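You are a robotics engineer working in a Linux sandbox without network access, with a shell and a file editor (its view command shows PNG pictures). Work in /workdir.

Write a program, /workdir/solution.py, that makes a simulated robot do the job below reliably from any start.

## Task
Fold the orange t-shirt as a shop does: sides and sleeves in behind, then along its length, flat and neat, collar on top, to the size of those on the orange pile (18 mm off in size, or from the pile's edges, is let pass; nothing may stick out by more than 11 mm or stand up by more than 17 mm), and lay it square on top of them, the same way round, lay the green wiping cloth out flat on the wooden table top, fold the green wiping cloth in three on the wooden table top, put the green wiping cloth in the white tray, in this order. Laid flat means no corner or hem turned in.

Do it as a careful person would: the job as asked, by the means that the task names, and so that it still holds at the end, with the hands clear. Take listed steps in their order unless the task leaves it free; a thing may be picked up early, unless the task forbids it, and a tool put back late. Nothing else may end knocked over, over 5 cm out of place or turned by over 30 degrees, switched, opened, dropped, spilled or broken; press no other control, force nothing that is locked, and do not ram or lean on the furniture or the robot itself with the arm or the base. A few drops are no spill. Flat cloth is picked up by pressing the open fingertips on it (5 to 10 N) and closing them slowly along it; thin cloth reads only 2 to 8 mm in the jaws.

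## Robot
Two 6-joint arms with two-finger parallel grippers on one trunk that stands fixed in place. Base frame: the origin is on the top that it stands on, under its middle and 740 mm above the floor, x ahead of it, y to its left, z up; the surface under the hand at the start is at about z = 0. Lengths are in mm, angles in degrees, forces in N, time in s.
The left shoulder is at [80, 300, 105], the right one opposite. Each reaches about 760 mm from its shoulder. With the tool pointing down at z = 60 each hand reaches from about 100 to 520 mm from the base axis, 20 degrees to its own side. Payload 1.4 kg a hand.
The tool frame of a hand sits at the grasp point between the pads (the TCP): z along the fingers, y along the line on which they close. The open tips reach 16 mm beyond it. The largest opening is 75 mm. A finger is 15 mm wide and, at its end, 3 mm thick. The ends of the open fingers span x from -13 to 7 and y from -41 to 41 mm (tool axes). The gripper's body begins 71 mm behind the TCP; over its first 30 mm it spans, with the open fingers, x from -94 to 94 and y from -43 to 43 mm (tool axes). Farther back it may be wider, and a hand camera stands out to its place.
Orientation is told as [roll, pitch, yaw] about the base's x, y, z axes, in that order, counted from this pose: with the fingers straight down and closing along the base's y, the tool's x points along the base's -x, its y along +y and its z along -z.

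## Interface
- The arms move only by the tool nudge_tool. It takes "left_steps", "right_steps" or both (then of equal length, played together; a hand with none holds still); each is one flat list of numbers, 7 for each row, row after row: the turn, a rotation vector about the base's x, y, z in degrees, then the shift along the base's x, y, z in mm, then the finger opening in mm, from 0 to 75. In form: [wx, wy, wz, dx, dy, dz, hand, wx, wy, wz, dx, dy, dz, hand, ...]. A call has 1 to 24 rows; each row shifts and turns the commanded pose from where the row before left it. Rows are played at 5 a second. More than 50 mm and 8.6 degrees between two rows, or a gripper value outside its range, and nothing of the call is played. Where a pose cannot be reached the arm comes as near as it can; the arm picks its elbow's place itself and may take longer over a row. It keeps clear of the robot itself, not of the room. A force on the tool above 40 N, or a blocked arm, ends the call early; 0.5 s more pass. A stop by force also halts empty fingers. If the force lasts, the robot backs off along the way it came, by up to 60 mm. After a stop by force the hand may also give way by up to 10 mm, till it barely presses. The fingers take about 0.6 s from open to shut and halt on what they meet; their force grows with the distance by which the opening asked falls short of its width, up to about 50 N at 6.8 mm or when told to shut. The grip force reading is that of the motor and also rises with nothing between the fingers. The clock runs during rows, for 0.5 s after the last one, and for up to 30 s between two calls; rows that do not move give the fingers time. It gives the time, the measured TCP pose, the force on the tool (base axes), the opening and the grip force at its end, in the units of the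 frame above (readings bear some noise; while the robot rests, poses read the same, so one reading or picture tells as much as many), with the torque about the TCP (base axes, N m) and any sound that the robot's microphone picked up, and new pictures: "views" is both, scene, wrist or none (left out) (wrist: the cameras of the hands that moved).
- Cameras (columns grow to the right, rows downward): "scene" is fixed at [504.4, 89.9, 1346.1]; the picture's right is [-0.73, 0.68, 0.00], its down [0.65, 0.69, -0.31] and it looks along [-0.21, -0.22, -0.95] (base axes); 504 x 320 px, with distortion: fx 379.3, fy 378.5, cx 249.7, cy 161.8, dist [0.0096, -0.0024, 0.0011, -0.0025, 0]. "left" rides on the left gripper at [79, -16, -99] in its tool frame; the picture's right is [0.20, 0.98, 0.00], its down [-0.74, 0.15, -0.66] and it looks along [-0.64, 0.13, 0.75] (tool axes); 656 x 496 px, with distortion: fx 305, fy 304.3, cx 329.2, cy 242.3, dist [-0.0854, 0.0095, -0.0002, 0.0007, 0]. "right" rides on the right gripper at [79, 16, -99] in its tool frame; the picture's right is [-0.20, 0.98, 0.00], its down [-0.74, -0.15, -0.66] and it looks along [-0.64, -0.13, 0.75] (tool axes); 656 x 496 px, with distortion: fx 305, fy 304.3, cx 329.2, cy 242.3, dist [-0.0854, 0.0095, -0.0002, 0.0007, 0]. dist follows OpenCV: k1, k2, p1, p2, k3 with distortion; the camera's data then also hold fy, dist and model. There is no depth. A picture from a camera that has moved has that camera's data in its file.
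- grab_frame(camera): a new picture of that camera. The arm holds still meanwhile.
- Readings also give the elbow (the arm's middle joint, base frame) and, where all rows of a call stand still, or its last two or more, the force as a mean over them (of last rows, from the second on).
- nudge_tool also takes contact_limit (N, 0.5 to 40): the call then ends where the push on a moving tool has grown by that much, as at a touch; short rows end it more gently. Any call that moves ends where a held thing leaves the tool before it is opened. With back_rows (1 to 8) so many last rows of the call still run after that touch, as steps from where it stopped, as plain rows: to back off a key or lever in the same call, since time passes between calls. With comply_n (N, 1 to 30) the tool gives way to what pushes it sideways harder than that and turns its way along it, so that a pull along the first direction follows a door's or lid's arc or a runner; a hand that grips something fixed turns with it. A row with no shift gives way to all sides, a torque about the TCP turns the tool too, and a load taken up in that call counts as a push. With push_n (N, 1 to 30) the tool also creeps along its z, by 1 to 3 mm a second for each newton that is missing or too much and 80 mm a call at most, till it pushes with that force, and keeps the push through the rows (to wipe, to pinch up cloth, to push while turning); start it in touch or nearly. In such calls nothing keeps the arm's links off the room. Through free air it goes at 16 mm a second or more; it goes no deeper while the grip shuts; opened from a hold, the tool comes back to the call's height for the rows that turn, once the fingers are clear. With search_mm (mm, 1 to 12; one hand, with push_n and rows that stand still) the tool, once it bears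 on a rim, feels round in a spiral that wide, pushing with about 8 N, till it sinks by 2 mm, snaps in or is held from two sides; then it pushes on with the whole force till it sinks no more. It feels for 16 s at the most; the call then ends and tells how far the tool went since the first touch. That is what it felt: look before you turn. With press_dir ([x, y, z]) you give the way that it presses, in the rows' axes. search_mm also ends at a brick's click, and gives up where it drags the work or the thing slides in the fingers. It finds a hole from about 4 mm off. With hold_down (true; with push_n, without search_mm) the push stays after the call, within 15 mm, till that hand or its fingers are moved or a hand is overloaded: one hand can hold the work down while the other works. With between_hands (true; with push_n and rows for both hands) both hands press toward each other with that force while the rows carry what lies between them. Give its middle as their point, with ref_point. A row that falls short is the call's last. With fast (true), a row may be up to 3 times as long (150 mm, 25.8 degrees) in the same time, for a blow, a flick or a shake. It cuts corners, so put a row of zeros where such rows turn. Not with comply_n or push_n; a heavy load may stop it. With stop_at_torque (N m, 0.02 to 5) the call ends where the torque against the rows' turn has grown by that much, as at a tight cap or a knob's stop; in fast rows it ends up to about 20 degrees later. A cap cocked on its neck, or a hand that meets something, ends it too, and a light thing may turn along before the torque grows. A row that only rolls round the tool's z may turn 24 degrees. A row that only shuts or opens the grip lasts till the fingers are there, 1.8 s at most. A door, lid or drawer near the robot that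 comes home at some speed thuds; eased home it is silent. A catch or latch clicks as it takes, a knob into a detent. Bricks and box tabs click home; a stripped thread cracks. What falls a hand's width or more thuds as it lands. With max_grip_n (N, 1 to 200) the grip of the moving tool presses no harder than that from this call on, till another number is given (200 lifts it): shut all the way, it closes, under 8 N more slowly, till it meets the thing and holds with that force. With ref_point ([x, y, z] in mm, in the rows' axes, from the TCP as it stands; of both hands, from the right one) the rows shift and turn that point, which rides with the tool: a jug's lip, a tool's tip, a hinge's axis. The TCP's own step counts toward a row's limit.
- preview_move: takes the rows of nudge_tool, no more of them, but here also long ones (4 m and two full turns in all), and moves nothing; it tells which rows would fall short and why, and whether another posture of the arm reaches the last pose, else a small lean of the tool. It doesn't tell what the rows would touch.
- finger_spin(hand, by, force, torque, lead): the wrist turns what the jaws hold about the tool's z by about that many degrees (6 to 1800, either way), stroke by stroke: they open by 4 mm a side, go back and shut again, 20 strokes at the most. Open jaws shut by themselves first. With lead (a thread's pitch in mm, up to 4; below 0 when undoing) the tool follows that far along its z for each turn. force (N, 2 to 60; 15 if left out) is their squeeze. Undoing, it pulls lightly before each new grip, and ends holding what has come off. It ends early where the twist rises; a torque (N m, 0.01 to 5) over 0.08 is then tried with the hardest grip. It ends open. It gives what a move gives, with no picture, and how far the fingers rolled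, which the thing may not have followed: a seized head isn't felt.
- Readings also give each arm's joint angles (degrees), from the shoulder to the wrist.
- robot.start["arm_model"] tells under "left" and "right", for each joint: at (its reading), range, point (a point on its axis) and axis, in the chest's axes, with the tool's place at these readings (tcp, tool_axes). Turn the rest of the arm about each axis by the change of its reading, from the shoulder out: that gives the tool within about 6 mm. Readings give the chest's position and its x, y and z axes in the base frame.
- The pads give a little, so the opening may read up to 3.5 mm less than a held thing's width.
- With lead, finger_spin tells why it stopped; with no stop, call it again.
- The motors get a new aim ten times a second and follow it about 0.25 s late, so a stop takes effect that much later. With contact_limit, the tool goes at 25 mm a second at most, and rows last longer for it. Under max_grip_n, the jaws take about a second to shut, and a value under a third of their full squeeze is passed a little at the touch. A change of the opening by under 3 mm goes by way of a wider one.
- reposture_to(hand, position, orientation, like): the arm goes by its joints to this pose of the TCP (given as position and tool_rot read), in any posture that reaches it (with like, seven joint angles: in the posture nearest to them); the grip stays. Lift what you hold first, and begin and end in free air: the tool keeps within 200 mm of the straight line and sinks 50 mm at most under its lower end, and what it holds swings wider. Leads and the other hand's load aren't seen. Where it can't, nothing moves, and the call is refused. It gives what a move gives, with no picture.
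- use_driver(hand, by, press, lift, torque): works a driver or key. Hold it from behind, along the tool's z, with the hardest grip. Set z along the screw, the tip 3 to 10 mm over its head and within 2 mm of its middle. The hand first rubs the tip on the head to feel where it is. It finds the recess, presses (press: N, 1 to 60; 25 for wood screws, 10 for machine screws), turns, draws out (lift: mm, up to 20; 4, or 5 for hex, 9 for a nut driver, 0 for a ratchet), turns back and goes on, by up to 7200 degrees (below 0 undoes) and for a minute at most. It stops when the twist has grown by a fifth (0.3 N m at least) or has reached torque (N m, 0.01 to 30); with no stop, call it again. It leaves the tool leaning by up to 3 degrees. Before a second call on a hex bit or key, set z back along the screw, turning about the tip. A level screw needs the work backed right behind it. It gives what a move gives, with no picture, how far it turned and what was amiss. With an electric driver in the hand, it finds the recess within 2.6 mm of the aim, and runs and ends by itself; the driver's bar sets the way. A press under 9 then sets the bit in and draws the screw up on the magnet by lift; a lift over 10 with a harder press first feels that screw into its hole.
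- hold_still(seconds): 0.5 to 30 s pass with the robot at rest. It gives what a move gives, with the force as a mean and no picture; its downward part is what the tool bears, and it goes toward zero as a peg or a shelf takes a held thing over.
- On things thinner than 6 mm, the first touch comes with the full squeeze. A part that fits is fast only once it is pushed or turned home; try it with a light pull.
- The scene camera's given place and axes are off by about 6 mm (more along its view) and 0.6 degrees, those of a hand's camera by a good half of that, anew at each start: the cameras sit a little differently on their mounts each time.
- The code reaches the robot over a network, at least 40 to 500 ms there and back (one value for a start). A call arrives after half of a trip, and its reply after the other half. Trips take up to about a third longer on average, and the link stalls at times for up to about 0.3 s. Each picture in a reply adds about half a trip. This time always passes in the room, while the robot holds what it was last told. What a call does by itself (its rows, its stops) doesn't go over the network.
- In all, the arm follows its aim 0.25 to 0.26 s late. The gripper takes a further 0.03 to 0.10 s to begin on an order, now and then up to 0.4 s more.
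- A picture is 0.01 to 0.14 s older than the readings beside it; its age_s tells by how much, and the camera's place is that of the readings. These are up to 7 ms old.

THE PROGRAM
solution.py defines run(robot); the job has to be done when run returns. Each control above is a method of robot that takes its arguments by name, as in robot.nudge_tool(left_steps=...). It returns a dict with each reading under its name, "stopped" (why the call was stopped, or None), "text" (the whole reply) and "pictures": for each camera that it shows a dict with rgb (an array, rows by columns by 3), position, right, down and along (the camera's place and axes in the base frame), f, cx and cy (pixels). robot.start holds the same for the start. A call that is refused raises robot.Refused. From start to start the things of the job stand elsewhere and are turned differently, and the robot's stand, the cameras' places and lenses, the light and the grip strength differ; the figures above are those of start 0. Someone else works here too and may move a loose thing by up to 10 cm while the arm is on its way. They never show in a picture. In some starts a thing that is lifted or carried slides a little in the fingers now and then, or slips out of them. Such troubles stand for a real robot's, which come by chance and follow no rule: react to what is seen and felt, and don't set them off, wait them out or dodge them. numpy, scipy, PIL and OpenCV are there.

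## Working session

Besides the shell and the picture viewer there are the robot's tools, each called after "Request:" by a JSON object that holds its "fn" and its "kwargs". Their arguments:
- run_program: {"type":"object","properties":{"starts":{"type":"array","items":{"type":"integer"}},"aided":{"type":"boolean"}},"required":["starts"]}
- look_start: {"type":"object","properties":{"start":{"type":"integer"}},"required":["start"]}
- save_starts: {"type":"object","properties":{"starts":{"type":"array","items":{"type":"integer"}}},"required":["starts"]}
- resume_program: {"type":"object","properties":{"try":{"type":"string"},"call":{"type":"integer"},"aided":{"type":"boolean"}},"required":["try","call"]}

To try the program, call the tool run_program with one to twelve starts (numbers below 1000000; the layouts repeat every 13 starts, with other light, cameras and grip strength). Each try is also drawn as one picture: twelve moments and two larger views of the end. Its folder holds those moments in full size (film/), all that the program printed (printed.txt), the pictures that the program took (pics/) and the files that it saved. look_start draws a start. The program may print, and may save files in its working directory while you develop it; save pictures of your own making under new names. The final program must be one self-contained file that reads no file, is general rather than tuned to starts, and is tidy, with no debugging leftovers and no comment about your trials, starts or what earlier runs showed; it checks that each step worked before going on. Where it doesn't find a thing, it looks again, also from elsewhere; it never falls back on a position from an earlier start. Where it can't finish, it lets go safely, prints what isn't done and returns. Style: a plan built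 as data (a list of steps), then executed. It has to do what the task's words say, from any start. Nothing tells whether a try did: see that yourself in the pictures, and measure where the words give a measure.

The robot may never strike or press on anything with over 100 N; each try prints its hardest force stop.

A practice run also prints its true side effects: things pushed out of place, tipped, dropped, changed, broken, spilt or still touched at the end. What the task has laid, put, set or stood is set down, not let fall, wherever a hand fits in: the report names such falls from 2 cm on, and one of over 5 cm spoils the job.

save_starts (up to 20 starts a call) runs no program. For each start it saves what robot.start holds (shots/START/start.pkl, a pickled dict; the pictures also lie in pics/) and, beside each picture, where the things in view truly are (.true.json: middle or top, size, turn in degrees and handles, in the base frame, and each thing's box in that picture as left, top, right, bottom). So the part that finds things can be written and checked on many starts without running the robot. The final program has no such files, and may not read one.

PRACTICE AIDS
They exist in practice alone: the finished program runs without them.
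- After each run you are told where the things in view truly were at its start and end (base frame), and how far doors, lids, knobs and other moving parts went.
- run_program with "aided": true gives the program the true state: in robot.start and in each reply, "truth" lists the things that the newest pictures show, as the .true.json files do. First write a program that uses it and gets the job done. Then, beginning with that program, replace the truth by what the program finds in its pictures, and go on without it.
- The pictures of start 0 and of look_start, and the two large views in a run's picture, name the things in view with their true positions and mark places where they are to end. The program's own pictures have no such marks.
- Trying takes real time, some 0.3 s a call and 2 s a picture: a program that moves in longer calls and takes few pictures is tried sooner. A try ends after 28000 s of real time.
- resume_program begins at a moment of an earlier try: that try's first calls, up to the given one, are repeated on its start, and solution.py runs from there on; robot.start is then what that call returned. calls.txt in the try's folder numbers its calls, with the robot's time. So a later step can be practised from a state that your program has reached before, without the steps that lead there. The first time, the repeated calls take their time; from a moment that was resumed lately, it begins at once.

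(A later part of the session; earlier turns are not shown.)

```bash
cd /workdir; cat src/c_rig.py; sed -n 1,200p src/a_kin.py | head -170
```

```text
# ------------------------------------------------------------------ motion

HULL = np.array([(x, y, z) for x in (-86, -40, 6) for y in (-48, 0, 48) for z in (-71, -101)]
                + [(x, y, z) for x in (60, 96) for y in (-36, 0, 36) for z in (-82, -120)], float)


class Pose:
    def __init__(self, tip, tool, opening=None):
        self.tip, self.tool, self.opening = np.array(tip, float), np.array(tool, float), opening

    @property
    def tcp(self):
        return self.tip - self.tool @ TIP

    def shifted(self, by, opening=None):
        return Pose(self.tip + by, self.tool, self.opening if opening is None else opening)

    def toward(self, other, share):
        spin = Rotation.from_rotvec(turn_between(self.tool, other.tool) * share, degrees=True).as_matrix()
        return Pose(self.tip + (other.tip - self.tip) * share, spin @ self.tool,
                    self.opening + (other.opening - self.opening) * share)


class Offsets:
    """How far the scene camera's map lies from each hand's readings, learnt from the hand cameras.

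    A Gaussian process: both hands share the scene camera's error, and each adds its own.
    """

    MIDDLE = np.array([400.0, -200.0])

    def __init__(self):
        self.samples = []

    def add(self, side, xy, shift):
        self.samples.append((side, np.array(xy), np.array(shift)))

    def covariance(self, side_a, a, side_b, b):
        linear = 0.018 ** 2 * ((a - self.MIDDLE) @ (b - self.MIDDLE))
        own = 5 ** 2 + linear + 3 ** 2 * math.exp(-np.sum((a - b) ** 2) / (2 * 150 ** 2))
        return 12 ** 2 + linear + (side_a == side_b) * own

    def at(self, side, xy):
        """The shift from reading to map there, and how unsure it is."""
        if not self.samples:
            return np.zeros(2), 18.0
        xy = np.array(xy[:2], float)
        known = np.array([[self.covariance(*a[:2], *b[:2]) for b in self.samples] for a in self.samples])
        link = np.array([self.covariance(side, xy, *a[:2]) for a in self.samples])
        weights = np.linalg.solve(known + 9 * np.eye(len(link)), link)
        doubt = max(self.covariance(side, xy, side, xy) - weights @ link, 0)
        return weights @ np.array([a[2] for a in self.samples]), math.sqrt(doubt + 25)

    def to_arm(self, side, xy):
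        return np.array(xy[:2]) - self.at(side, xy)[0]


PARKED = {"left": 0.0, "right": -85.0}
PARKED_AHEAD = {"left": 0.0, "right": 35.0}
PARKED_RIGHT = {"left": -70.0, "right": -85.0}
LOOKOUTS = (("left", (400, 200)), ("right", (420, -230)), ("right", (230, -540)))


class Rig:
    """Both arms: keeps the commanded poses and turns paths into rows."""

    def __init__(self, robot):
        self.robot, self.reply = robot, dict(robot.start)
        self.arms = {side: Arm(side, robot.start) for side in SIDES}
        self.aim = {side: self.read(side) for side in SIDES}
        self.adrift = set()
        self.offsets = Offsets()
        self.obstacles = {}
        self.scene = None
        self.mounts = {side: [] for side in SIDES}
        for side in SIDES:
            self.calibrate(side, Picture(robot.start["pictures"][side]))

    def read(self, side):
        tool = Rotation.from_euler("xyz", self.reply[side + "_tool_rot"], degrees=True).as_matrix() @ FINGERS_DOWN
        tip = np.array(self.reply[side + "_position"]) + tool @ TIP
        return Pose(tip, tool, float(np.clip(self.reply[side + "_grip_width"], 0, 75)))

    def rows_along(self, paths, speed, grip_speed):
        """One pose a row for each hand; the hands pass their waypoints together."""
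        def between(starts, goals, shift, spin, opening):
            count = max(max(np.linalg.norm(goal.tcp - starts[side].tcp) / shift, abs(goal.opening - starts[side].opening) / opening,
                            np.linalg.norm(turn_between(starts[side].tool, goal.tool)) / spin, 1) for side, goal in goals.items())
            count = math.ceil(count - 1e-6)
            return [{side: starts[side].toward(goal, (n + 1) / count) for side, goal in goals.items()} for n in range(count)]

        last = {side: self.aim[side] for side in paths}
        rows = [last]
        for k in range(max(map(len, paths.values()))):
            goals = {side: path[min(k, len(path) - 1)] for side, path in paths.items()}
            goals = {side: Pose(goal.tip, goal.tool, last[side].opening if goal.opening is None else goal.opening)
                     for side, goal in goals.items()}
            for row in between(last, goals, min(speed / 5, 120), np.clip(speed / 25, 8, 20), grip_speed / 5):
                reached = {side: Pose(*self.arms[side].nearest(pose.tip, pose.tool), pose.opening) for side, pose in row.items()}
                rows += between(rows[-1], reached, 145, 25, 80)
            last = goals
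        return {side: [row[side] for row in rows[1:]] for side in paths}

    def move(self, paths, speed=200.0, grip_speed=150.0, **options):
        """Plays the waypoints of one hand or both. Tells why it stopped early, else None."""
        rows, self.scene = self.rows_along(paths, speed, grip_speed), None
        count = len(next(iter(rows.values())))
        for first in range(0, count, 24):
            steps = {}
            for side in rows:
                poses = [self.aim[side]] + rows[side][first:first + 24]
                steps[side + "_steps"] = [[*turn_between(a.tool, b.tool), *(b.tcp - a.tcp), min(max(b.opening, 0), 75)]
                                          for a, b in zip(poses, poses[1:])]
                self.aim[side] = poses[-1]
            table = np.vstack(list(steps.values()))
            extra = dict(options)
            if np.linalg.norm(table[:, :3], axis=1).max() > 8.5 or np.linalg.norm(table[:, 3:6], axis=1).max() > 49.5:
                extra["fast"] = True
            self.reply = self.robot.nudge_tool(**{k: [float(v) for row in t for v in row] for k, t in steps.items()}, **extra)
            short = [line for line in self.reply["text"].splitlines() if "out of reach" in line]
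            if self.reply["stopped"] or short:
                for side in rows:
                    here = self.read(side)
                    self.aim[side] = Pose(here.tip, here.tool, self.aim[side].opening)
                self.adrift |= set(rows)
                return self.reply["stopped"] or short[0]
        return None

    def pose(self, side, xy, z, heading=None, opening=None, lean=0.0, roll=0.0):
        """A pose with the fingers as steep as the arm allows, but leaning by at least `lean`."""
        arm, tip = self.arms[side], at_height(xy, z)
        heading = arm.outward(tip) if heading is None else heading
        return Pose(tip, tool_axes(heading, arm.easy_lean(tip, heading, roll, lean), roll), opening)

    def headroom(self, side, pose):
        """How far the gripper's body and camera are above the table and the obstacles, which are blocks with their heights."""
        hull = pose.tcp + HULL @ pose.tool.T
        xy, floor = hull[:, :2] + self.offsets.at(side, pose.tip)[0], np.zeros(len(hull))
        for block, top in self.obstacles.items():
            gap = (np.abs(block.frame.local(xy)) - [block.length / 2, block.width / 2]).max(axis=1)
            floor = np.maximum(floor, top - 2.5 * np.maximum(gap - 6, 0))
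        return (hull[:, 2] - floor).min()

    def tilted(self, side, xy, z, tool, opening=None):
        """A pose with the given axes, tilted as far as its reach demands and raised as far as obstacles do."""
        tip = at_height(xy, z)
        for share in (0.7, 1.0):
            pose = Pose(tip, self.arms[side].eased(tip, tool), opening)
            tip = tip + share * max(14 - self.headroom(side, pose), 0) * UP
        return Pose(tip, pose.tool, opening)

    def contact(self, side, xy):
        """What the tip's height reads when it touches the table; the arm sags as it stretches."""
        return 2 + 6 * (np.linalg.norm(np.asarray(xy)[:2] - self.arms[side].base[:2]) / 600) ** 2

    def droop(self, pose):
        """How a leaning hand hangs in the play of its joints, unseen by the readings: a turn in the tool's axes."""
        pull = np.cross(pose.tool[:, 2], -UP)
        return pose.tool.T @ unit(pull) * 3.5 * math.tanh(np.linalg.norm(pull) / 0.25)

    def pressing(self, side, pose, newtons, sideways=(0, 0)):
        return Pose(*self.arms[side].pushing(pose.tip, pose.tool, at_height(sideways, -newtons)), pose.opening)

    def by_joints(self, side, start, goal, count):
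        """Waypoints from one pose to another, straight in the joints, which keeps them within reach."""
        arm = self.arms[side]
        q0, q1 = arm.solve(start.tip, start.tool)[0], arm.solve(goal.tip, goal.tool)[0]
        return [Pose(*arm.frames(q0 + (q1 - q0) * (k + 1) / count)[2:], goal.opening) for k in range(count)]

    def travel(self, goals, **options):
        """Free moves from poses above the work to others."""
        count = 1
        for side, goal in goals.items():
            arm, start = self.arms[side], self.aim[side]
            swing = np.abs(arm.solve(goal.tip, goal.tool)[0] - arm.solve(start.tip, start.tool)[0]).max()
            count = max(count, math.ceil(np.linalg.norm(goal.tip - start.tip) / 80), math.ceil(swing / 16))
        paths = {side: self.by_joints(side, self.aim[side], goal, count) for side, goal in goals.items()}
        return self.move(paths, speed=600, grip_speed=400, **options)

    def park(self, headings=PARKED):
        """Draws the arms back from the table's middle, out of the scene camera's way."""
        goals = {side: self.pose(side, self.arms[side].base[:2] + 200 * along(heading), 200) for side, heading in headings.items()}
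        goals = {side: goal for side, goal in goals.items() if np.linalg.norm(goal.tip - self.aim[side].tip) > 1}
        if goals:
            self.travel(goals)
        for side in self.adrift & set(goals):
            goal = goals[side]
            joints = np.insert(self.arms[side].solve(goal.tip, goal.tool)[0], 2, 0.0)
            angles = Rotation.from_matrix(goal.tool @ FINGERS_DOWN).as_euler("xyz", degrees=True)
            self.reply = self.robot.reposture_to(hand=side, position=goal.tcp.tolist(), orientation=angles.tolist(),
                                                 like=joints.tolist())
            self.aim[side] = Pose(goal.tip, goal.tool, self.aim[side].opening)
            self.adrift.discard(side)

    def skeleton(self, side, pose):
        """Points along an arm's middle line, and on to its hand camera."""
        arm = self.arms[side]
        joints, axes, _, _ = arm.frames(arm.solve(pose.tip, pose.tool)[0])
        motor = joints[4] - 45 * axes[4] * arm.mirror[1, 1]
        chain = [*joints[1:5], motor, joints[4], pose.tip - 70 * pose.tool[:, 2], pose.tcp + pose.tool @ [55, 0, -100]]
        return np.vstack([np.linspace(a, b, 6) for a, b in zip(chain, chain[1:])])

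    def calibrate(self, side, picture):
        """Corrects a hand camera's place by what its pictures so far show of the open fingers."""
        hand, errors = self.read(side), self.mounts[side]
        error = picture.mount_error(hand) if hand.opening > 20 and len(errors) < 9 else None
        if error is not None:
            errors.append(error)
        if errors:
            picture.position = picture.position + hand.tool @ np.median(errors, axis=0)

    def look(self, name):
        """A camera's picture; that of the scene is kept till an arm moves."""
        if name == "scene" and self.scene:
            return self.scene
        picture = Picture(self.robot.grab_frame(camera=name)["pictures"][name])
        if name in SIDES:
            self.calibrate(name, picture)
            picture.hide_gripper(self.read(name))
        else:
            self.scene = picture
            for side in SIDES:
                picture.hide_arm(self.skeleton(side, self.read(side)))
            report(self, picture)  #dev
        return picture

    def views(self, parking):
        """Pictures of the table: from the scene camera with the arms here and there, then from the hands held high."""
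        for headings in [parking] + [other for other in (PARKED, PARKED_AHEAD, PARKED_RIGHT) if other is not parking]:
            self.park(headings)
            yield self.look("scene")
        for side, xy in LOOKOUTS:
            self.park()
            self.travel({side: self.pose(side, xy, 300, lean=30)})
            yield self.look(side)
import copy
import math
from functools import partial
from typing import Callable, NamedTuple

import cv2
import numpy as np
from scipy import ndimage, optimize, spatial
from scipy.spatial.transform import Rotation

SIDES = ("left", "right")
UP = np.array([0.0, 0.0, 1.0])


# ---------------------------------------------------------------- geometry

def unit(v):
    v = np.asarray(v, float)
    return v / max(np.linalg.norm(v), 1e-9)


def heading_of(v):
    return math.degrees(math.atan2(v[1], v[0]))


def along(heading):
    return np.array([math.cos(math.radians(heading)), math.sin(math.radians(heading))])


def wrap(angle, period=360.0):
    return (angle + period / 2) % period - period / 2


def at_height(xy, z):
    return np.array([xy[0], xy[1], z], float)


def turn(axis, degrees):
    return Rotation.from_rotvec(unit(axis) * math.radians(degrees)).as_matrix()


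def turn_between(a, b):
    """Rotation vector in degrees that takes the axes a to the axes b."""
    return Rotation.from_matrix(b @ a.T).as_rotvec(degrees=True)


FINGERS_DOWN = np.diag([-1.0, 1.0, -1.0])


def tool_axes(heading, lean=0.0, roll=0.0):
    """Fingers down, closing across `heading`; the tips lean toward it, and roll toward its left."""
    return turn(UP, heading) @ turn([1, 0, 0], roll) @ turn([0, 1, 0], -lean) @ FINGERS_DOWN


# -------------------------------------------------------------- kinematics

TIP = np.array([-3.0, 0.0, 16.0])


class Arm:
    """Closed-form model of one arm. Poses are those of the point between the fingertips."""

    JOINTS = (0, 1, 3, 4, 5, 6)
    STIFFNESS = np.array([80.0, 80.0, 80.0, 10.0, 10.0, 10.0])

    def __init__(self, side, start):
        model = start["arm_model"][side]
        points = np.array(model["point"]) + np.array(start["chest position"])
        axes = np.array(model["tool_axes"]).T
        self.mirror = np.diag([1.0, -1.0 if side == "left" else 1.0, 1.0])
        self.base = np.array([points[0][0], points[0][1], points[1][2]])
        self.offset = np.linalg.norm(points[1][:2] - points[0][:2])
        self.upper = np.linalg.norm(points[3] - points[1])
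        self.fore = np.linalg.norm(points[4] - points[3])
        fore = points[4] - points[3]
        self.crook = model["at"][1] + model["at"][3] - math.degrees(math.atan2(np.hypot(*fore[:2]), fore[2]))
        wrist = points[6] + axes[:, 2] * ((points[5] - points[6]) @ axes[:, 2])
        self.link = np.linalg.norm(wrist - points[4])
        tcp = np.array(model["tcp"]) + np.array(start["chest position"])
        self.hand = axes.T @ (tcp - wrist) * [1, 0, 1] + TIP
        self.limits = np.array([model["range"][j] for j in self.JOINTS], float)

    def frames(self, q):
        """Points on the six joint axes, the axes, the tip and the tool's axes."""
        a1, a2, a3, a4, a5, a6 = np.radians(q)
        out = np.array([math.cos(a1), math.sin(a1), 0.0])
        across = np.array([-math.sin(a1), math.cos(a1), 0.0])
        ray = lambda angle: math.sin(angle) * out + math.cos(angle) * UP
        shoulder = self.offset * out
        elbow = shoulder + self.upper * ray(a2)
        knuckle = elbow + self.fore * ray(a2 + a3 - math.radians(self.crook))
        wrist = knuckle + self.link * ray(a2 + a3 + a4)
        z = math.sin(a5) * ray(a2 + a3 + a4) + math.cos(a5) * across
        hinge = ray(a2 + a3 + a4 + math.pi / 2)
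        x = math.cos(a6) * hinge + math.sin(a6) * np.cross(z, hinge)
        m = self.mirror
        tool = np.column_stack([m @ x, np.cross(m @ z, m @ x), m @ z])
        points = np.array([0 * UP, shoulder, elbow, knuckle, wrist, wrist]) @ m + self.base
        axes = np.array([UP, across, across, across, hinge, z]) @ m * m[1, 1]
        return points, axes, points[4] + tool @ self.hand, tool

    def solve(self, tip, tool):
        """Joint angles for a pose, and the margin (degrees, or mm of stretch) that the first five joints have left."""
        m = self.mirror
        wrist = m @ (tip - tool @ self.hand - self.base)
        x, z = m @ tool[:, 0], m @ tool[:, 2]
        a1 = math.atan2(wrist[1], wrist[0])
        out = np.array([math.cos(a1), math.sin(a1), 0.0])
        across = np.array([-math.sin(a1), math.cos(a1), 0.0])
        pitch = math.atan2(z @ out, z[2]) % (2 * math.pi)
        a5 = math.acos(np.clip(z @ across, -1, 1))
        hinge = math.cos(pitch) * out - math.sin(pitch) * UP
        a6 = math.atan2(x @ np.cross(z, hinge), x @ hinge)
        r = wrist @ out - self.link * math.sin(pitch) - self.offset
        h = wrist[2] - self.link * math.cos(pitch)
        span = math.hypot(r, h)
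        bend = math.acos(np.clip((span ** 2 - self.upper ** 2 - self.fore ** 2) / (2 * self.upper * self.fore), -1, 1))
        a2 = math.atan2(r, h) - math.atan2(self.fore * math.sin(bend), self.upper + self.fore * math.cos(bend))
        a3 = bend + math.radians(self.crook)
        q = np.degrees([a1, a2, a3, pitch - a2 - a3, a5, a6])
        room = np.minimum(q - self.limits[:, 0], self.limits[:, 1] - q)
        return q, min(room[:5].min(), self.upper + self.fore - span)

    def jacobian(self, q):
        points, axes, tip, _ = self.frames(q)
        return np.vstack([np.cross(axes, tip - points).T / 1000, axes.T])

    def pushing(self, tip, tool, force):
        """The pose to command so that the soft joints, held at the given pose, push with `force`."""
        q, _ = self.solve(tip, tool)
        torque = self.jacobian(q)[:3].T @ force
        return self.frames(q + np.degrees(torque / self.STIFFNESS))[2:]

    def easy_lean(self, tip, heading, roll=0.0, least=0.0, most=90.0, margin=8.0):
        """The smallest lean from `least` on at which the pose is reached with a margin, else the best one."""
        leans = np.arange(least, most + 0.1, 2.0)
        margins = np.array([self.solve(tip, tool_axes(heading, lean, roll))[1] for lean in leans])
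        return leans[np.argmax(np.minimum(margins, margin))]

    def eased(self, tip, tool, margin=6.0):
        """The tool's axes, tilted away from the shoulder no more than the arm needs to get there."""
        hand, ray, best, most = unit(tool @ self.hand), unit(tip - self.base), tool, -math.inf
        for tilt in np.arange(0, math.degrees(math.acos(min(hand @ ray, 1))) + 1, 1.5):
            tilted = turn(np.cross(hand, ray), tilt) @ tool
            if tilt and (tip - tilted @ self.hand - self.base)[:2] @ unit(ray[:2]) < 60:
                break
            room = self.solve(tip, tilted)[1]
            if room >= margin:
                return tilted
            if room > most:
                best, most = tilted, room
        return best

    def nearest(self, tip, tool, margin=2.5):
        """The pose itself if it is within reach, else one close to it that is."""
        tool = self.eased(tip, tool, margin)
        q, room = self.solve(tip, tool)
        low, high = self.limits[:, 0] + margin, self.limits[:, 1] - margin
        if room >= margin and low[5] <= q[5] <= high[5]:
            return tip, tool
        low[2] = self.crook + 11
        return self.frames(np.clip(q, low, high))[2:]

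    def outward(self, point):
        return heading_of(np.asarray(point)[:2] - self.base[:2])
```

```bash
cd /workdir; grep -v "^reg\|TRUTH" runs/021_start6/log.txt | cut -c1-260 | awk 'NR>5' | head -120
```

```text
STEP lay the green cloth out flat call 15 t 26.4
green [ 223.3 -632.8] 0.28 [([337.0, -598.0], 102, 0.92), ([146.0, -550.0], 108, 0.98), ([115.0, -618.0], 104, 0.97), ([170.0, -712.0], 122, 0.0), ([236.0, -748.0], 108, 0.93), ([310.0, -650.0], 127, 0.0)]
 16 above    t=29.1 |r [ 321.2 -593.6   44.8] err[-6.1  4.  -4.4] rot[ 0.4 -0.4  0.1] F[-4.2  2.2 -2.2] w40.0 
edge right TipGrip [ 337.2 -595.3] [ 338.2 -594.1] bite 43.0 head -77 tilt (0, 0) normal 13 fit 0.83 [ 1.3  9.5 -3.  -4.1  5.6 -2. ] KIND F3 7 3
 19 press    t=32.2 |r [ 319.9 -607.7    4.2] err[-1.4  0.8 11.5] rot[-0.5 -0.4 -0.1] F[-0.2  0.1  4.6] w52.9 
 20 shut     t=35.1 |r [ 299.8 -612.6    3.8] err[11.8  2.3 16.4] rot[-0.6 -2.2  0. ] F[ 4.2 -1.1  9.1] w2.8 
 21 held     t=36.0 |r [ 296.  -609.9    6.6] err[ 1.   3.3 -6. ] rot[ 1.   0.2 -0.2] F[ 0.6 -0.7 -0.1] w2.7 
 22 carry    t=37.1 |r [ 296.1 -611.5  110.2] err[ 1.1  1.8 -9.8] rot[ 0.2  0.8 -0.2] F[ 1.1 -1.7 -0.2] w2.7 
 25 carry    t=44.7 |r [ 286.1 -557.8   18.1] err[1.1 2.2 2.1] rot[0.  0.3 0.8] F[-1.6  1.8  0. ] w2.7 
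tail [ 312. -202.] 357
 27 free     t=47.6 |r [ 285.6 -594.1   71.6] err[0.6 1.9 0.6] rot[-0.2  0.1 -0.1] F[-1.2  1.8 -0.6] w21.6 
 28 above    t=49.4 |r [ 311.9 -208.8   46.5] err[ 1.3  1.3 -0.4] rot[ 0.8  0.7 -0.2] F[1.3 0.6 0.1] w35.9 
edge right TipGrip [ 310.4 -202. ] [ 311.5 -199.8] bite 42.0 head 1 tilt (0, 0) normal 91 fit 1.0 [ 6.6  1.6 -5.  -4.1 -0.1  0. ] KIND F3 7 2
 31 press    t=52.4 |r [ 305.9 -217.3    1.9] err[-0.3  0.1  4.6] rot[-0.  -0.5 -0. ] F[-0.3 -0.2  1.2] w51.9 
 32 shut     t=55.3 |r [ 309.8 -241.5    0.9] err[4.2 6.6 6.7] rot[ 1.3 -0.9  0.1] F[1.3 2.1 6.9] w2.1 
 33 held     t=56.2 |r [ 302.8 -242.4    4.8] err[-3.   1.  -6.2] rot[-0.   0.9 -0. ] F[-0.1  1.  -1.4] w2.1 
 34 carry    t=57.3 |r [ 304.  -244.2  109.2] err[ -1.8  -0.8 -10.8] rot[-0.5  0.7 -0.2] F[-0.3  0.1 -0.5] w2.1 
 37 carry    t=64.4 |r [ 281.3 -558.6   20.1] err[-3.7  1.4  4.1] rot[0.2 0.3 0.4] F[-1.   2.1  0. ] w2.2 
tail [ 360. -150.] 416
 39 above    t=67.5 |l [ 361.3 -161.1   46.9] err[-7.   0.5 -2.5] rot[ 0.2  0.6 -0.6] F[-1.6  5.1 -0.6] w30.4 
edge left TipGrip [ 370.7 -153. ] [ 369.  -152.4] bite 23.0 head -16 tilt (36, 0) normal 74 fit 0.97 [ 8.3 -3.4 -6.   0.1  5.7 -1.3] KIND F2 7 2
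 42 press    t=71.0 |l [ 355.8 -154.4    4. ] err[ 10.8 -14.7  28. ] rot[-4.  -3.3  0.5] F[-0.6  1.5  5.4] w28.9 
 43 shut     t=73.0 |l [ 354.3 -157.6    2.8] err[ 17.8 -13.5  37.7] rot[-4.3 -4.8  0.7] F[-1.1  3.8  6.3] w1.5 
 44 held     t=74.1 |l [ 356.6 -165.6   11.2] err[ 2.4  5.5 -3.9] rot[ 1.3 -0.2  0.4] F[-1.9  2.9 -0.8] w1.5 
lay 1 flips False slant -22 {'left': (-16, 22), 'right': (-49, 22)}
 45 carry    t=76.9 |l [ 189.4 -185.4  251.2] err[-1.1 -3.7 -5.8] rot[ 0.6 -0.3 -0.4] F[ 1.4 -3.7  1.9] w1.5 |r [ 269.7 -557.6  254.6] err[-0.4 -1.2 -2.4] rot[ 0.9  1.  -0.1] F[ 1.3 -1.5  1.8] w2.2 
 46 carry    t=77.8 |l [ 189.5 -185.1  251.7] err[-1.  -3.3 -5.3] rot[ 0.5 -0.3 -0.4] F[ 0.6 -2.4  0.3] w1.5 |r [ 272.3 -571.5  255.6] err[-1.2  0.5 -1.4] rot[ 0.3  0.6 -0.2] F[ 0.2  2.2 -1.5] w2.2 
taut 399 395
 47 carry    t=81.3 |l [ 508.  -116.6   34. ] err[-1.3 -2.6 11.8] rot[-0.9 -0.6  0.3] F[-1.6  2.1 -0.8] w1.5 |r [ 585.9 -503.2   26.9] err[-6.4  1.1  4.7] rot[ 0.3 -0.1  0.2] F[-2.9  1.8  0.2] w2.2 
 48 free     t=83.5 |r [ 593.5 -520.5   80.3] err[ 1.2 -0.3  3.1] rot[-0.2 -0.2 -0.3] F[-3.2  2.1 -1.8] w40.1 
pair [([504.0, -99.0], 1.0), ([361.0, -230.0], 0.81)] 1.07 neat False leads False False
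pair [([504.0, -99.0], 1.0), ([403.0, -454.0], 1.0)] 0.98 neat False leads False True
 51 above    t=88.0 |r [ 408.7 -434.7   52.8] err[-4.8  0.9  5.2] rot[ 0.3 -0.1  0.4] F[-2.7  2.  -1.5] w28.1 
edge right TipGrip [ 402.8 -432.9] [ 403.1 -430.7] bite 25.0 head -104 tilt (0, 0) normal -194 fit 1.0 [ 5.5 13.8 -3.1 -0.6 -0.1 -0.3] KIND F1 10 1
 54 press    t=91.0 |r [ 406.1 -449.7    1.9] err[ 5.2  1.6 15.1] rot[ 0.3 -1.9 -0.2] F[-1.4  0.7  6. ] w28.1 
 55 shut     t=92.9 |r [ 406.2 -449.3    0.3] err[ 9.6 -1.1 22.3] rot[-0.2 -3.4  0. ] F[-2.7  0.9  9. ] w0.6 
 56 held     t=94.1 |r [ 413.8 -449.2    6.8] err[-8.1  1.4 -5.8] rot[ 0.5  1.5 -0. ] F[-0.4 -0.2 -1. ] w0.5 
MISS ['right']
 57 free     t=96.2 |r [ 407.  -448.2   61.8] err[-1.3 -1.  -5.7] rot[ 0.   0.8 -0.2] F[ 0.6  0.8 -0.6] w21.2 
 58 above    t=97.2 |r [ 412.5 -435.3   48.8] err[ 0.2 -2.4  1.9] rot[-0.2 -0.8  0.2] F[-2.3  0.3 -0.1] w30.6 
edge right TipGrip [ 403.1 -430.7] [ 402.1 -432.9] bite 24.0 head -104 tilt (0, 0) normal -194 fit 0.99 [ 5.1 12.6 -3.  -0.1  0.1 -0.1] KIND F2 10 1
 61 press    t=100.3 |r [ 401.6 -449.8    1.4] err[ 7.6  0.8 15.1] rot[ 0.  -2.2 -0.1] F[0.6 0.1 6.3] w30.6 
 62 shut     t=102.2 |r [ 402.9 -449.4    0.2] err[ 8.9 -0.4 22. ] rot[ 0.2 -2.6 -0.1] F[-1.2  0.3 11.4] w0.2 
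 63 held     t=103.3 |r [ 411.7 -449.7    5. ] err[-8.5  1.6 -7.6] rot[ 0.8  1.8 -0. ] F[-0.1  0.1 -1.2] w0.2 
MISS ['right']
 64 free     t=105.8 |r [ 407.3 -447.9   60.7] err[ 0.7  0.1 -6.8] rot[ 0.2  1.  -0.1] F[-2.2  0.4 -1.3] w21.9 
 65 above    t=107.2 |r [ 408.9 -436.6   49.5] err[-0.  -2.   2.2] rot[ 0.1 -0.5 -0. ] F[-1.2  0.2 -0.2] w34.1 
edge right TipGrip [ 402.1 -432.9] [ 403.7 -421.7] bite 35.0 head -104 tilt (0, 0) normal -194 fit 0.98 [ 6.7  9.9 -5.5  1.4  0.4 -0.2] KIND F3 10 1
 68 press    t=110.2 |r [ 400.4 -436.     0.1] err[ 7.8 -3.  13.5] rot[-0.2 -2.4 -0.1] F[-1.   0.3  5.9] w44.7 
 69 shut     t=112.8 |r [ 419.8 -439.8    0.2] err[ 4.6  0.1 20. ] rot[ 0.4 -2.1  0.2] F[-3.   2.   7.4] w2.0 
 70 held     t=113.7 |r [ 430.1 -439.5   12.2] err[-0.8  0.7 -0.4] rot[0.2 0.4 0.2] F[-2.   1.1 -0.6] w2.0 
lay 1 flips True slant -26 {'left': (6, 96), 'right': (-104, 26)}
 71 carry    t=117.5 |l [ 189.  -182.6  254.8] err[-1.4 -0.8 -2.2] rot[ 0.5 -0.5 -0.6] F[ 1.2 -2.6  2.6] w1.5 |r [ 257.1 -500.6  254.2] err[-0.6 -2.4 -2.8] rot[ 0.6  1.4 -0.6] F[-0.2 -0.8  1.7] w2.1 
 72 carry    t=118.5 |l [ 189.  -182.6  253.8] err[-1.5 -0.9 -3.2] rot[ 0.5 -0.5 -0.5] F[ 0.3 -1.7  0.5] w1.5 |r [ 260.  -512.3  254.6] err[-1.1  1.5 -2.4] rot[ 0.3  1.  -0.5] F[ 0.8  3.6 -1.2] w2.1 
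taut 339 337
 73 carry    t=119.4 |l [ 190.8 -187.3  256.8] err[ 0.4 -5.5 -0.2] rot[-0.6 -0.8 -0.3] F[ 1.3 -3.5  1.4] w1.5 |r [ 262.3 -521.8  253.9] err[-2.1  7.7 -3.1] rot[ 1.4  1.  -0.2] F[-0.2  3.3 -1. ] w2.1 
taut 355 342
 74 carry    t=120.3 |l [ 193.3 -193.7  261.3] err[  2.8 -12.    4.3] rot[-2.5 -1.2  0.1] F[ 1.1 -3.7 -0.4] w1.5 |r [ 265.  -531.6  256.3] err[-2.7 13.5 -0.7] rot[2.6 1.1 0. ] F[-0.6  4.8 -1.6] w2.1 
taut 371 345
 75 carry    t=123.9 |l [ 508.7 -118.5   35.7] err[-0.6 -4.5 14. ] rot[-1.7 -0.9 -0.6] F[-0.6 -1.3  0.4] w1.5 |r [ 576.5 -453.6   24.5] err[-6.4  6.1  2.9] rot[1.4 0.7 0.8] F[-2.5  2.2  0. ] w2.1 
 76 free     t=125.9 |l [521.3 -85.9  62.2] err[ -2.6   0.7 -14.5] rot[1.2 0.7 0.2] F[-0.5  1.  -0.9] w23.8 |r [ 606.9 -478.6   80.2] err[-0.4  0.2  3.5] rot[-0.2 -0.6 -0.1] F[-3.4  1.7 -0.6] w23.9 
thirds 3 -112 -79 18 233 367 0.936 [ 8.6 15.3 14.   7.6]
STEP lay the green cloth out flat call 78 t 128.1
green [ 461.  -309.7] 0.86 [([518.0, -109.0], 108, 0.97), ([315.0, -164.0], 106, 1.0), ([420.0, -516.0], 121, 0.1), ([616.0, -458.0], 56, 0.9)]
pair [([518.0, -109.0], 0.97), ([616.0, -458.0], 0.9)] 2.29 neat False leads True True
 79 above    t=131.0 |l [ 509.5 -121.2   51.8] err[-7.8  5.2  0. ] rot[0.4 0.2 0.7] F[-2.7  1.2  0.5] w28.0 |r [ 590.  -426.3   40.9] err[-2.   8.6 -8.6] rot[0.8 0.1 1.1] F[-1.4  1.6 -0.4] w33.1 
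edge left TipGrip [ 527.  -121.2] [ 531.8 -116.7] bite 29.0 head -62 tilt (39, 0) normal 28 fit 0.79 [13.2 -5.1 -2.7  3.6 -0.1 -2.8] KIND F1 10 1
edge right TipGrip [ 602.2 -432.4] [ 605.5 -438.4] bite 24.0 head -76 tilt (39, 0) normal 14 fit 0.95 [ 7.5  6.5 -3.1 -0.1  5.7 -1.2] KIND F2 10 1
 83 press    t=134.5 |l [ 503.2 -113.9    1.2] err[ 21.4 -24.4  50.4] rot[-6.4 -6.7 -0.2] F[-3.4  3.5  6.6] w31.9 |r [ 589.3 -445.5    9.1] err[21.4 -8.8 43.9] rot[-3.5 -6.7 -0.2] F[-2.4  0.7  7.7] w30.5 
 84 shut     t=136.7 |l [ 496.4 -118.8   -0.6] err[ 29.3 -28.2  59.3] rot[-8.2 -7.9 -0.7] F[ 2.3 -0.5 10.5] w0.0 |r [ 591.3 -448.2   13.2] err[ 31.9 -11.4  54.2] rot[ -4.3 -10.   -0.1] F[ 4.6  1.7 12.5] w2.0 
 85 held     t=138.0 |l [ 494.2 -121.7    4.9] err[  1.2   3.7 -11.3] rot[0.7 0.5 0.3] F[ 3.8 -3.8 -0.1] w0.0 |r [ 579.4 -450.8   18.3] err[ 4.7 -0.   3.5] rot[ 0.  -1.1  0.2] F[-4.2  1.1  1. ] w1.9 
MISS ['left']
 86 free     t=140.5 |l [ 504.4 -118.3   66.7] err[-1.   0.4 -4.5] rot[ 0.2  0.3 -0. ] F[ 3.9 -3.1  1.3] w21.8 
 87 above    t=142.0 |l [ 521.9 -120.8   57.5] err[1.6 2.  5.7] rot[-0.8  0.2  0.5] F[-1.1  0.2  0.6] w31.9 
edge left TipGrip [ 531.8 -116.7] [ 508.3 -132.2] bite 26.0 head -62 tilt (39, 0) normal 28 fit 0.91 [ 0.3 -5.4  3.2  0.7 -2.4 -0.7] KIND F1 7 1
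 90 press    t=145.1 |l [ 496.4 -130.7    2.8] err[ 14.8 -18.3  35.6] rot[-4.5 -4.6 -0.3] F[ 1.6 -0.6  6.6] w28.9 
 91 shut     t=147.0 |l [ 492.8 -131.4    0.9] err[ 24.2 -16.7  42.2] rot[-5.4 -6.4 -0.2] F[ 2.6 -0.2  7.4] w0.2 
 92 held     t=148.1 |l [ 486.9 -135.9    3.1] err[  1.8   3.1 -13.2] rot[0.9 0.  0.3] F[0.4 0.9 0.3] w0.2 
MISS ['left']
 93 free     t=150.3 |l [ 494.6 -134.1   62.7] err[-2.9 -1.7 -8.6] rot[0.6 0.8 0.1] F[-1.6  0.8 -0.8] w22.0 
 94 above    t=151.2 |l [ 498.4 -133.4   50.5] err[-0.7  3.1 -0.2] rot[-0.2  0.5  0.5] F[ 2.  -1.6 -0.6] w32.2 
edge left TipGrip [ 508.3 -132.2] [ 528.5 -125.1] bite 27.0 head -62 tilt (36, 0) normal 28 fit 0.91 [-1.4 -2.   2.1  0.7 -2.3 -0.8] KIND F2 10 1
 97 press    t=154.9 |l [ 511.1 -118.1  -10.4] err[ 14.5 -17.9  37.2] rot[-4.7 -4.4 -0.2] F[ 2.1 -2.1  6.9] w32.8 
 98 shut     t=157.1 |l [ 512.6 -126.6    1.1] err[ 34.8 -27.9  59.7] rot[-7.7 -9.8 -0.6] F[1.  0.  7.2] w3.5 
 99 held     t=158.4 |l [ 509.4 -134.3    4.6] err[  3.3   1.6 -11.9] rot[1.  0.2 0.5] F[-0.3  1.2 -0.7] w3.4 
lay 1 flips False slant 0 {'left': (-62, 0), 'right': (-76, 0)}
100 carry    t=162.4 |l [ 189.6 -185.3  248.5] err[-0.9 -3.5 -8.5] rot[ 1.1 -0.3 -0.4] F[ 0.2  0.  -0.2] w2.8 |r [ 256.1 -487.5  255.2] err[ 1.2 -2.3 -1.8] rot[-0.5  0.9  0. ] F[ 0.7 -1.9  0.8] w1.9 
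101 carry    t=163.3 |l [ 189.7 -185.2  248.7] err[-0.8 -3.4 -8.3] rot[ 1.1 -0.3 -0.4] F[-1.2 -0.3 -0.2] w2.8 |r [ 258.  -499.9  253.5] err[-0.3  1.  -3.5] rot[-0.2  1.1 -0. ] F[ 0.5  2.  -2.3] w1.9 
taut 326 322
102 carry    t=164.3 |l [ 189.7 -185.2  248.7] err[-0.8 -3.4 -8.3] rot[ 1.1 -0.3 -0.4] F[-0.6  0.5 -2.1] w3.2 |r [ 260.5 -515.2  254. ] err[-1.1  1.3 -3. ] rot[-0.5  0.9 -0.5] F[ 0.1  1.9 -3. ] w1.9 
taut 342 338
103 carry    t=165.2 |l [ 189.8 -185.2  248.9] err[-0.7 -3.4 -8.1] rot[ 1.  -0.4 -0.4] F[-0.7 -0.7 -1.2] w3.0 |r [ 263.6 -528.8  254.6] err[-1.3  3.3 -2.4] rot[ 0.1  0.9 -0.2] F[ 0.3  0.8 -1.6] w1.9 
taut 358 352
104 carry    t=166.1 |l [ 190.9 -189.7  251.6] err[ 0.4 -7.9 -5.4] rot[-0.1 -0.7 -0.4] F[-0.2 -0.4 -3.1] w3.0 |r [ 266.6 -539.8  255.6] err[-1.7  8.  -1.4] rot[ 1.2  1.  -0.1] F[-0.8  4.4 -1.9] w1.9 
taut 374 358
105 carry    t=167.2 |l [ 192.6 -196.1  256.4] err[  2.1 -14.3  -0.6] rot[-1.8 -1.2 -0.2] F[-0.3 -0.4 -2.7] w3.0 |r [ 269.4 -547.7  256.3] err[-2.2 15.7 -0.7] rot[2.9 1.6 0.5] F[-2.1  3.7  0.1] w1.9 
taut 390 360
106 carry    t=170.7 |l [ 505.3 -123.    31.4] err[-4.1 -9.   9.6] rot[-1.7 -0.5 -0.5] F[ 0.8 -0.8  0.6] w3.0 |r [ 579.1 -466.2   24.1] err[-6.8  7.6  2.3] rot[1.1 0.6 1. ] F[-3.5  2.6 -0.7] w1.9 
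107 free     t=172.7 |l [521.  -85.3  57.2] err[ -2.9   1.3 -19.6] rot[1.4 1.1 0.2] F[-2.   1.7 -1.6] w24.3 |r [ 607.8 -490.4   76.5] err[-2.4  2.6 -0.3] rot[ 0.3 -0.5  0.2] F[-2.5  1.7 -0.5] w24.3 
thirds 3 -96 -61 13 223 368 0.948 [10.6  9.   8.8 12.9]
STEP lay the green cloth out flat call 109 t 174.8
green [ 469.7 -298.6] 0.83 [([542.0, -110.0], 113, 0.59), ([336.0, -140.0], 109, 0.93), ([424.0, -500.0], 125, 0.03), ([612.0, -464.0], 82, 0.88)]
pair [([542.0, -110.0], 0.59), ([612.0, -464.0], 0.88)] 1.95 neat False leads True False
pair [([336.0, -140.0], 0.93), ([424.0, -500.0], 0.03)] 1.57 neat False leads False True
110 above    t=177.9 |l [ 340.2 -158.2   50.8] err[-1.7  0.5  1. ] rot[0.7 0.4 0.3] F[-3.5  3.7 -2.3] w35.4 |r [ 411.5 -486.9   48.9] err[-6.7 -0.5  0.6] rot[-0.5  0.3  0.2] F[-1.   0.3  0. ] w36.1 
edge left TipGrip [ 334.6 -160.2] [ 336.2 -170.3] bite 34.0 head -78 tilt (24, 0) normal 192 fit 0.91 [ 3.8 -2.5  0.9  2.4 -3.   1. ] KIND F3 10 1
edge right TipGrip [ 410.8 -489.4] [ 409.7 -492.4] bite 22.0 head -69 tilt (0, 0) normal -159 fit 0.98 [ 7.3 10.9 -6.   2.2  0.8  0.8] KIND F0 10 2
114 press    t=181.3 |l [ 341.5 -160.7    2.2] err[ 13.3 -25.6  32.7] rot[-6.  -3.3 -0. ] F[ 0.9 -1.1  8.7] w44.0 |r [ 403.1 -500.6    1.1] err[ 6.1  0.9 15.5] rot[-0.3 -2.1 -0.1] F[-0.5  1.4  4.7] w31.9 
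115 shut     t=183.9 |l [ 357.  -157.3    1.5] err[  5.  -35.8  42.8] rot[-8.2 -3.1 -1.1] F[-2.7  0.9  7.8] w4.1 |r [ 415.5 -490.7    0.4] err[-6.4  2.2 20.1] rot[ 0.5 -0.  -0.1] F[-3.3  0.4  5.1] w4.5 
116 held     t=185.5 |l [ 362.7 -164.2   18. ] err[-3.  -3.6  3. ] rot[-0.3  0.6 -0.3] F[-2.3  3.  -0.3] w2.1 |r [ 420.3 -492.6    9.9] err[-2.7  2.8 -2.9] rot[0.7 0.4 0.2] F[-1.6  0.5  1. ] w1.2 
MISS ['right']
117 free     t=187.8 |r [ 411.1 -498.1   60. ] err[ 1.2  2.3 -7.8] rot[0.6 0.7 0.1] F[-0.6  0.7 -0.9] w22.2 
118 above    t=189.2 |r [ 417.9 -490.2   49.6] err[ 0.7 -0.7  2.7] rot[-0.1 -0.8  0.2] F[-1.8  1.2  0.2] w28.4 
edge right TipGrip [ 409.7 -492.4] [ 405.8 -489.7] bite 27.0 head -69 tilt (0, 0) normal -159 fit 0.96 [ 3.6  9.2 -7.1  1.3  1.  -1.4] KIND F2 10 2
121 press    t=192.3 |r [ 409.  -495.8    0.4] err[ 6.7  1.3 15.7] rot[-0.3 -2.1 -0.2] F[ 0.3 -0.6  6.4] w33.4 
122 shut     t=194.4 |r [ 414.2 -491.8    0.5] err[ 4.7 -1.1 22.7] rot[-0.  -2.9 -0.1] F[-2.1  0.   8.1] w2.4 
123 held     t=195.6 |r [ 421.1 -488.3   10.7] err[-6.3  0.8 -2.1] rot[0.2 0.7 0.1] F[0.1 0.2 0.3] w2.5 
lay 1 flips True slant -1 {'left': (-78, 0), 'right': (-69, -9)}
124 carry    t=198.3 |l [ 191.3 -183.6  251.6] err[ 0.9 -1.8 -5.4] rot[ 0.7 -0.6 -0.5] F[-0.1 -1.8  1.4] w2.1 |r [ 258.4 -498.9  255.9] err[ 0.9 -2.  -1.1] rot[0.2 0.8 0. ] F[ 0.8 -0.6  1.3] w2.5 
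125 carry    t=199.2 |l [ 191.7 -183.8  251.7] err[ 1.3 -2.  -5.3] rot[ 0.7 -0.6 -0.5] F[-0.7 -1.2 -0.1] w2.1 |r [ 260.4 -507.8  255.8] err[-0.4  4.8 -1.2] rot[0.8 0.9 0.1] F[ 0.3  2.  -1.9] w2.5 
```

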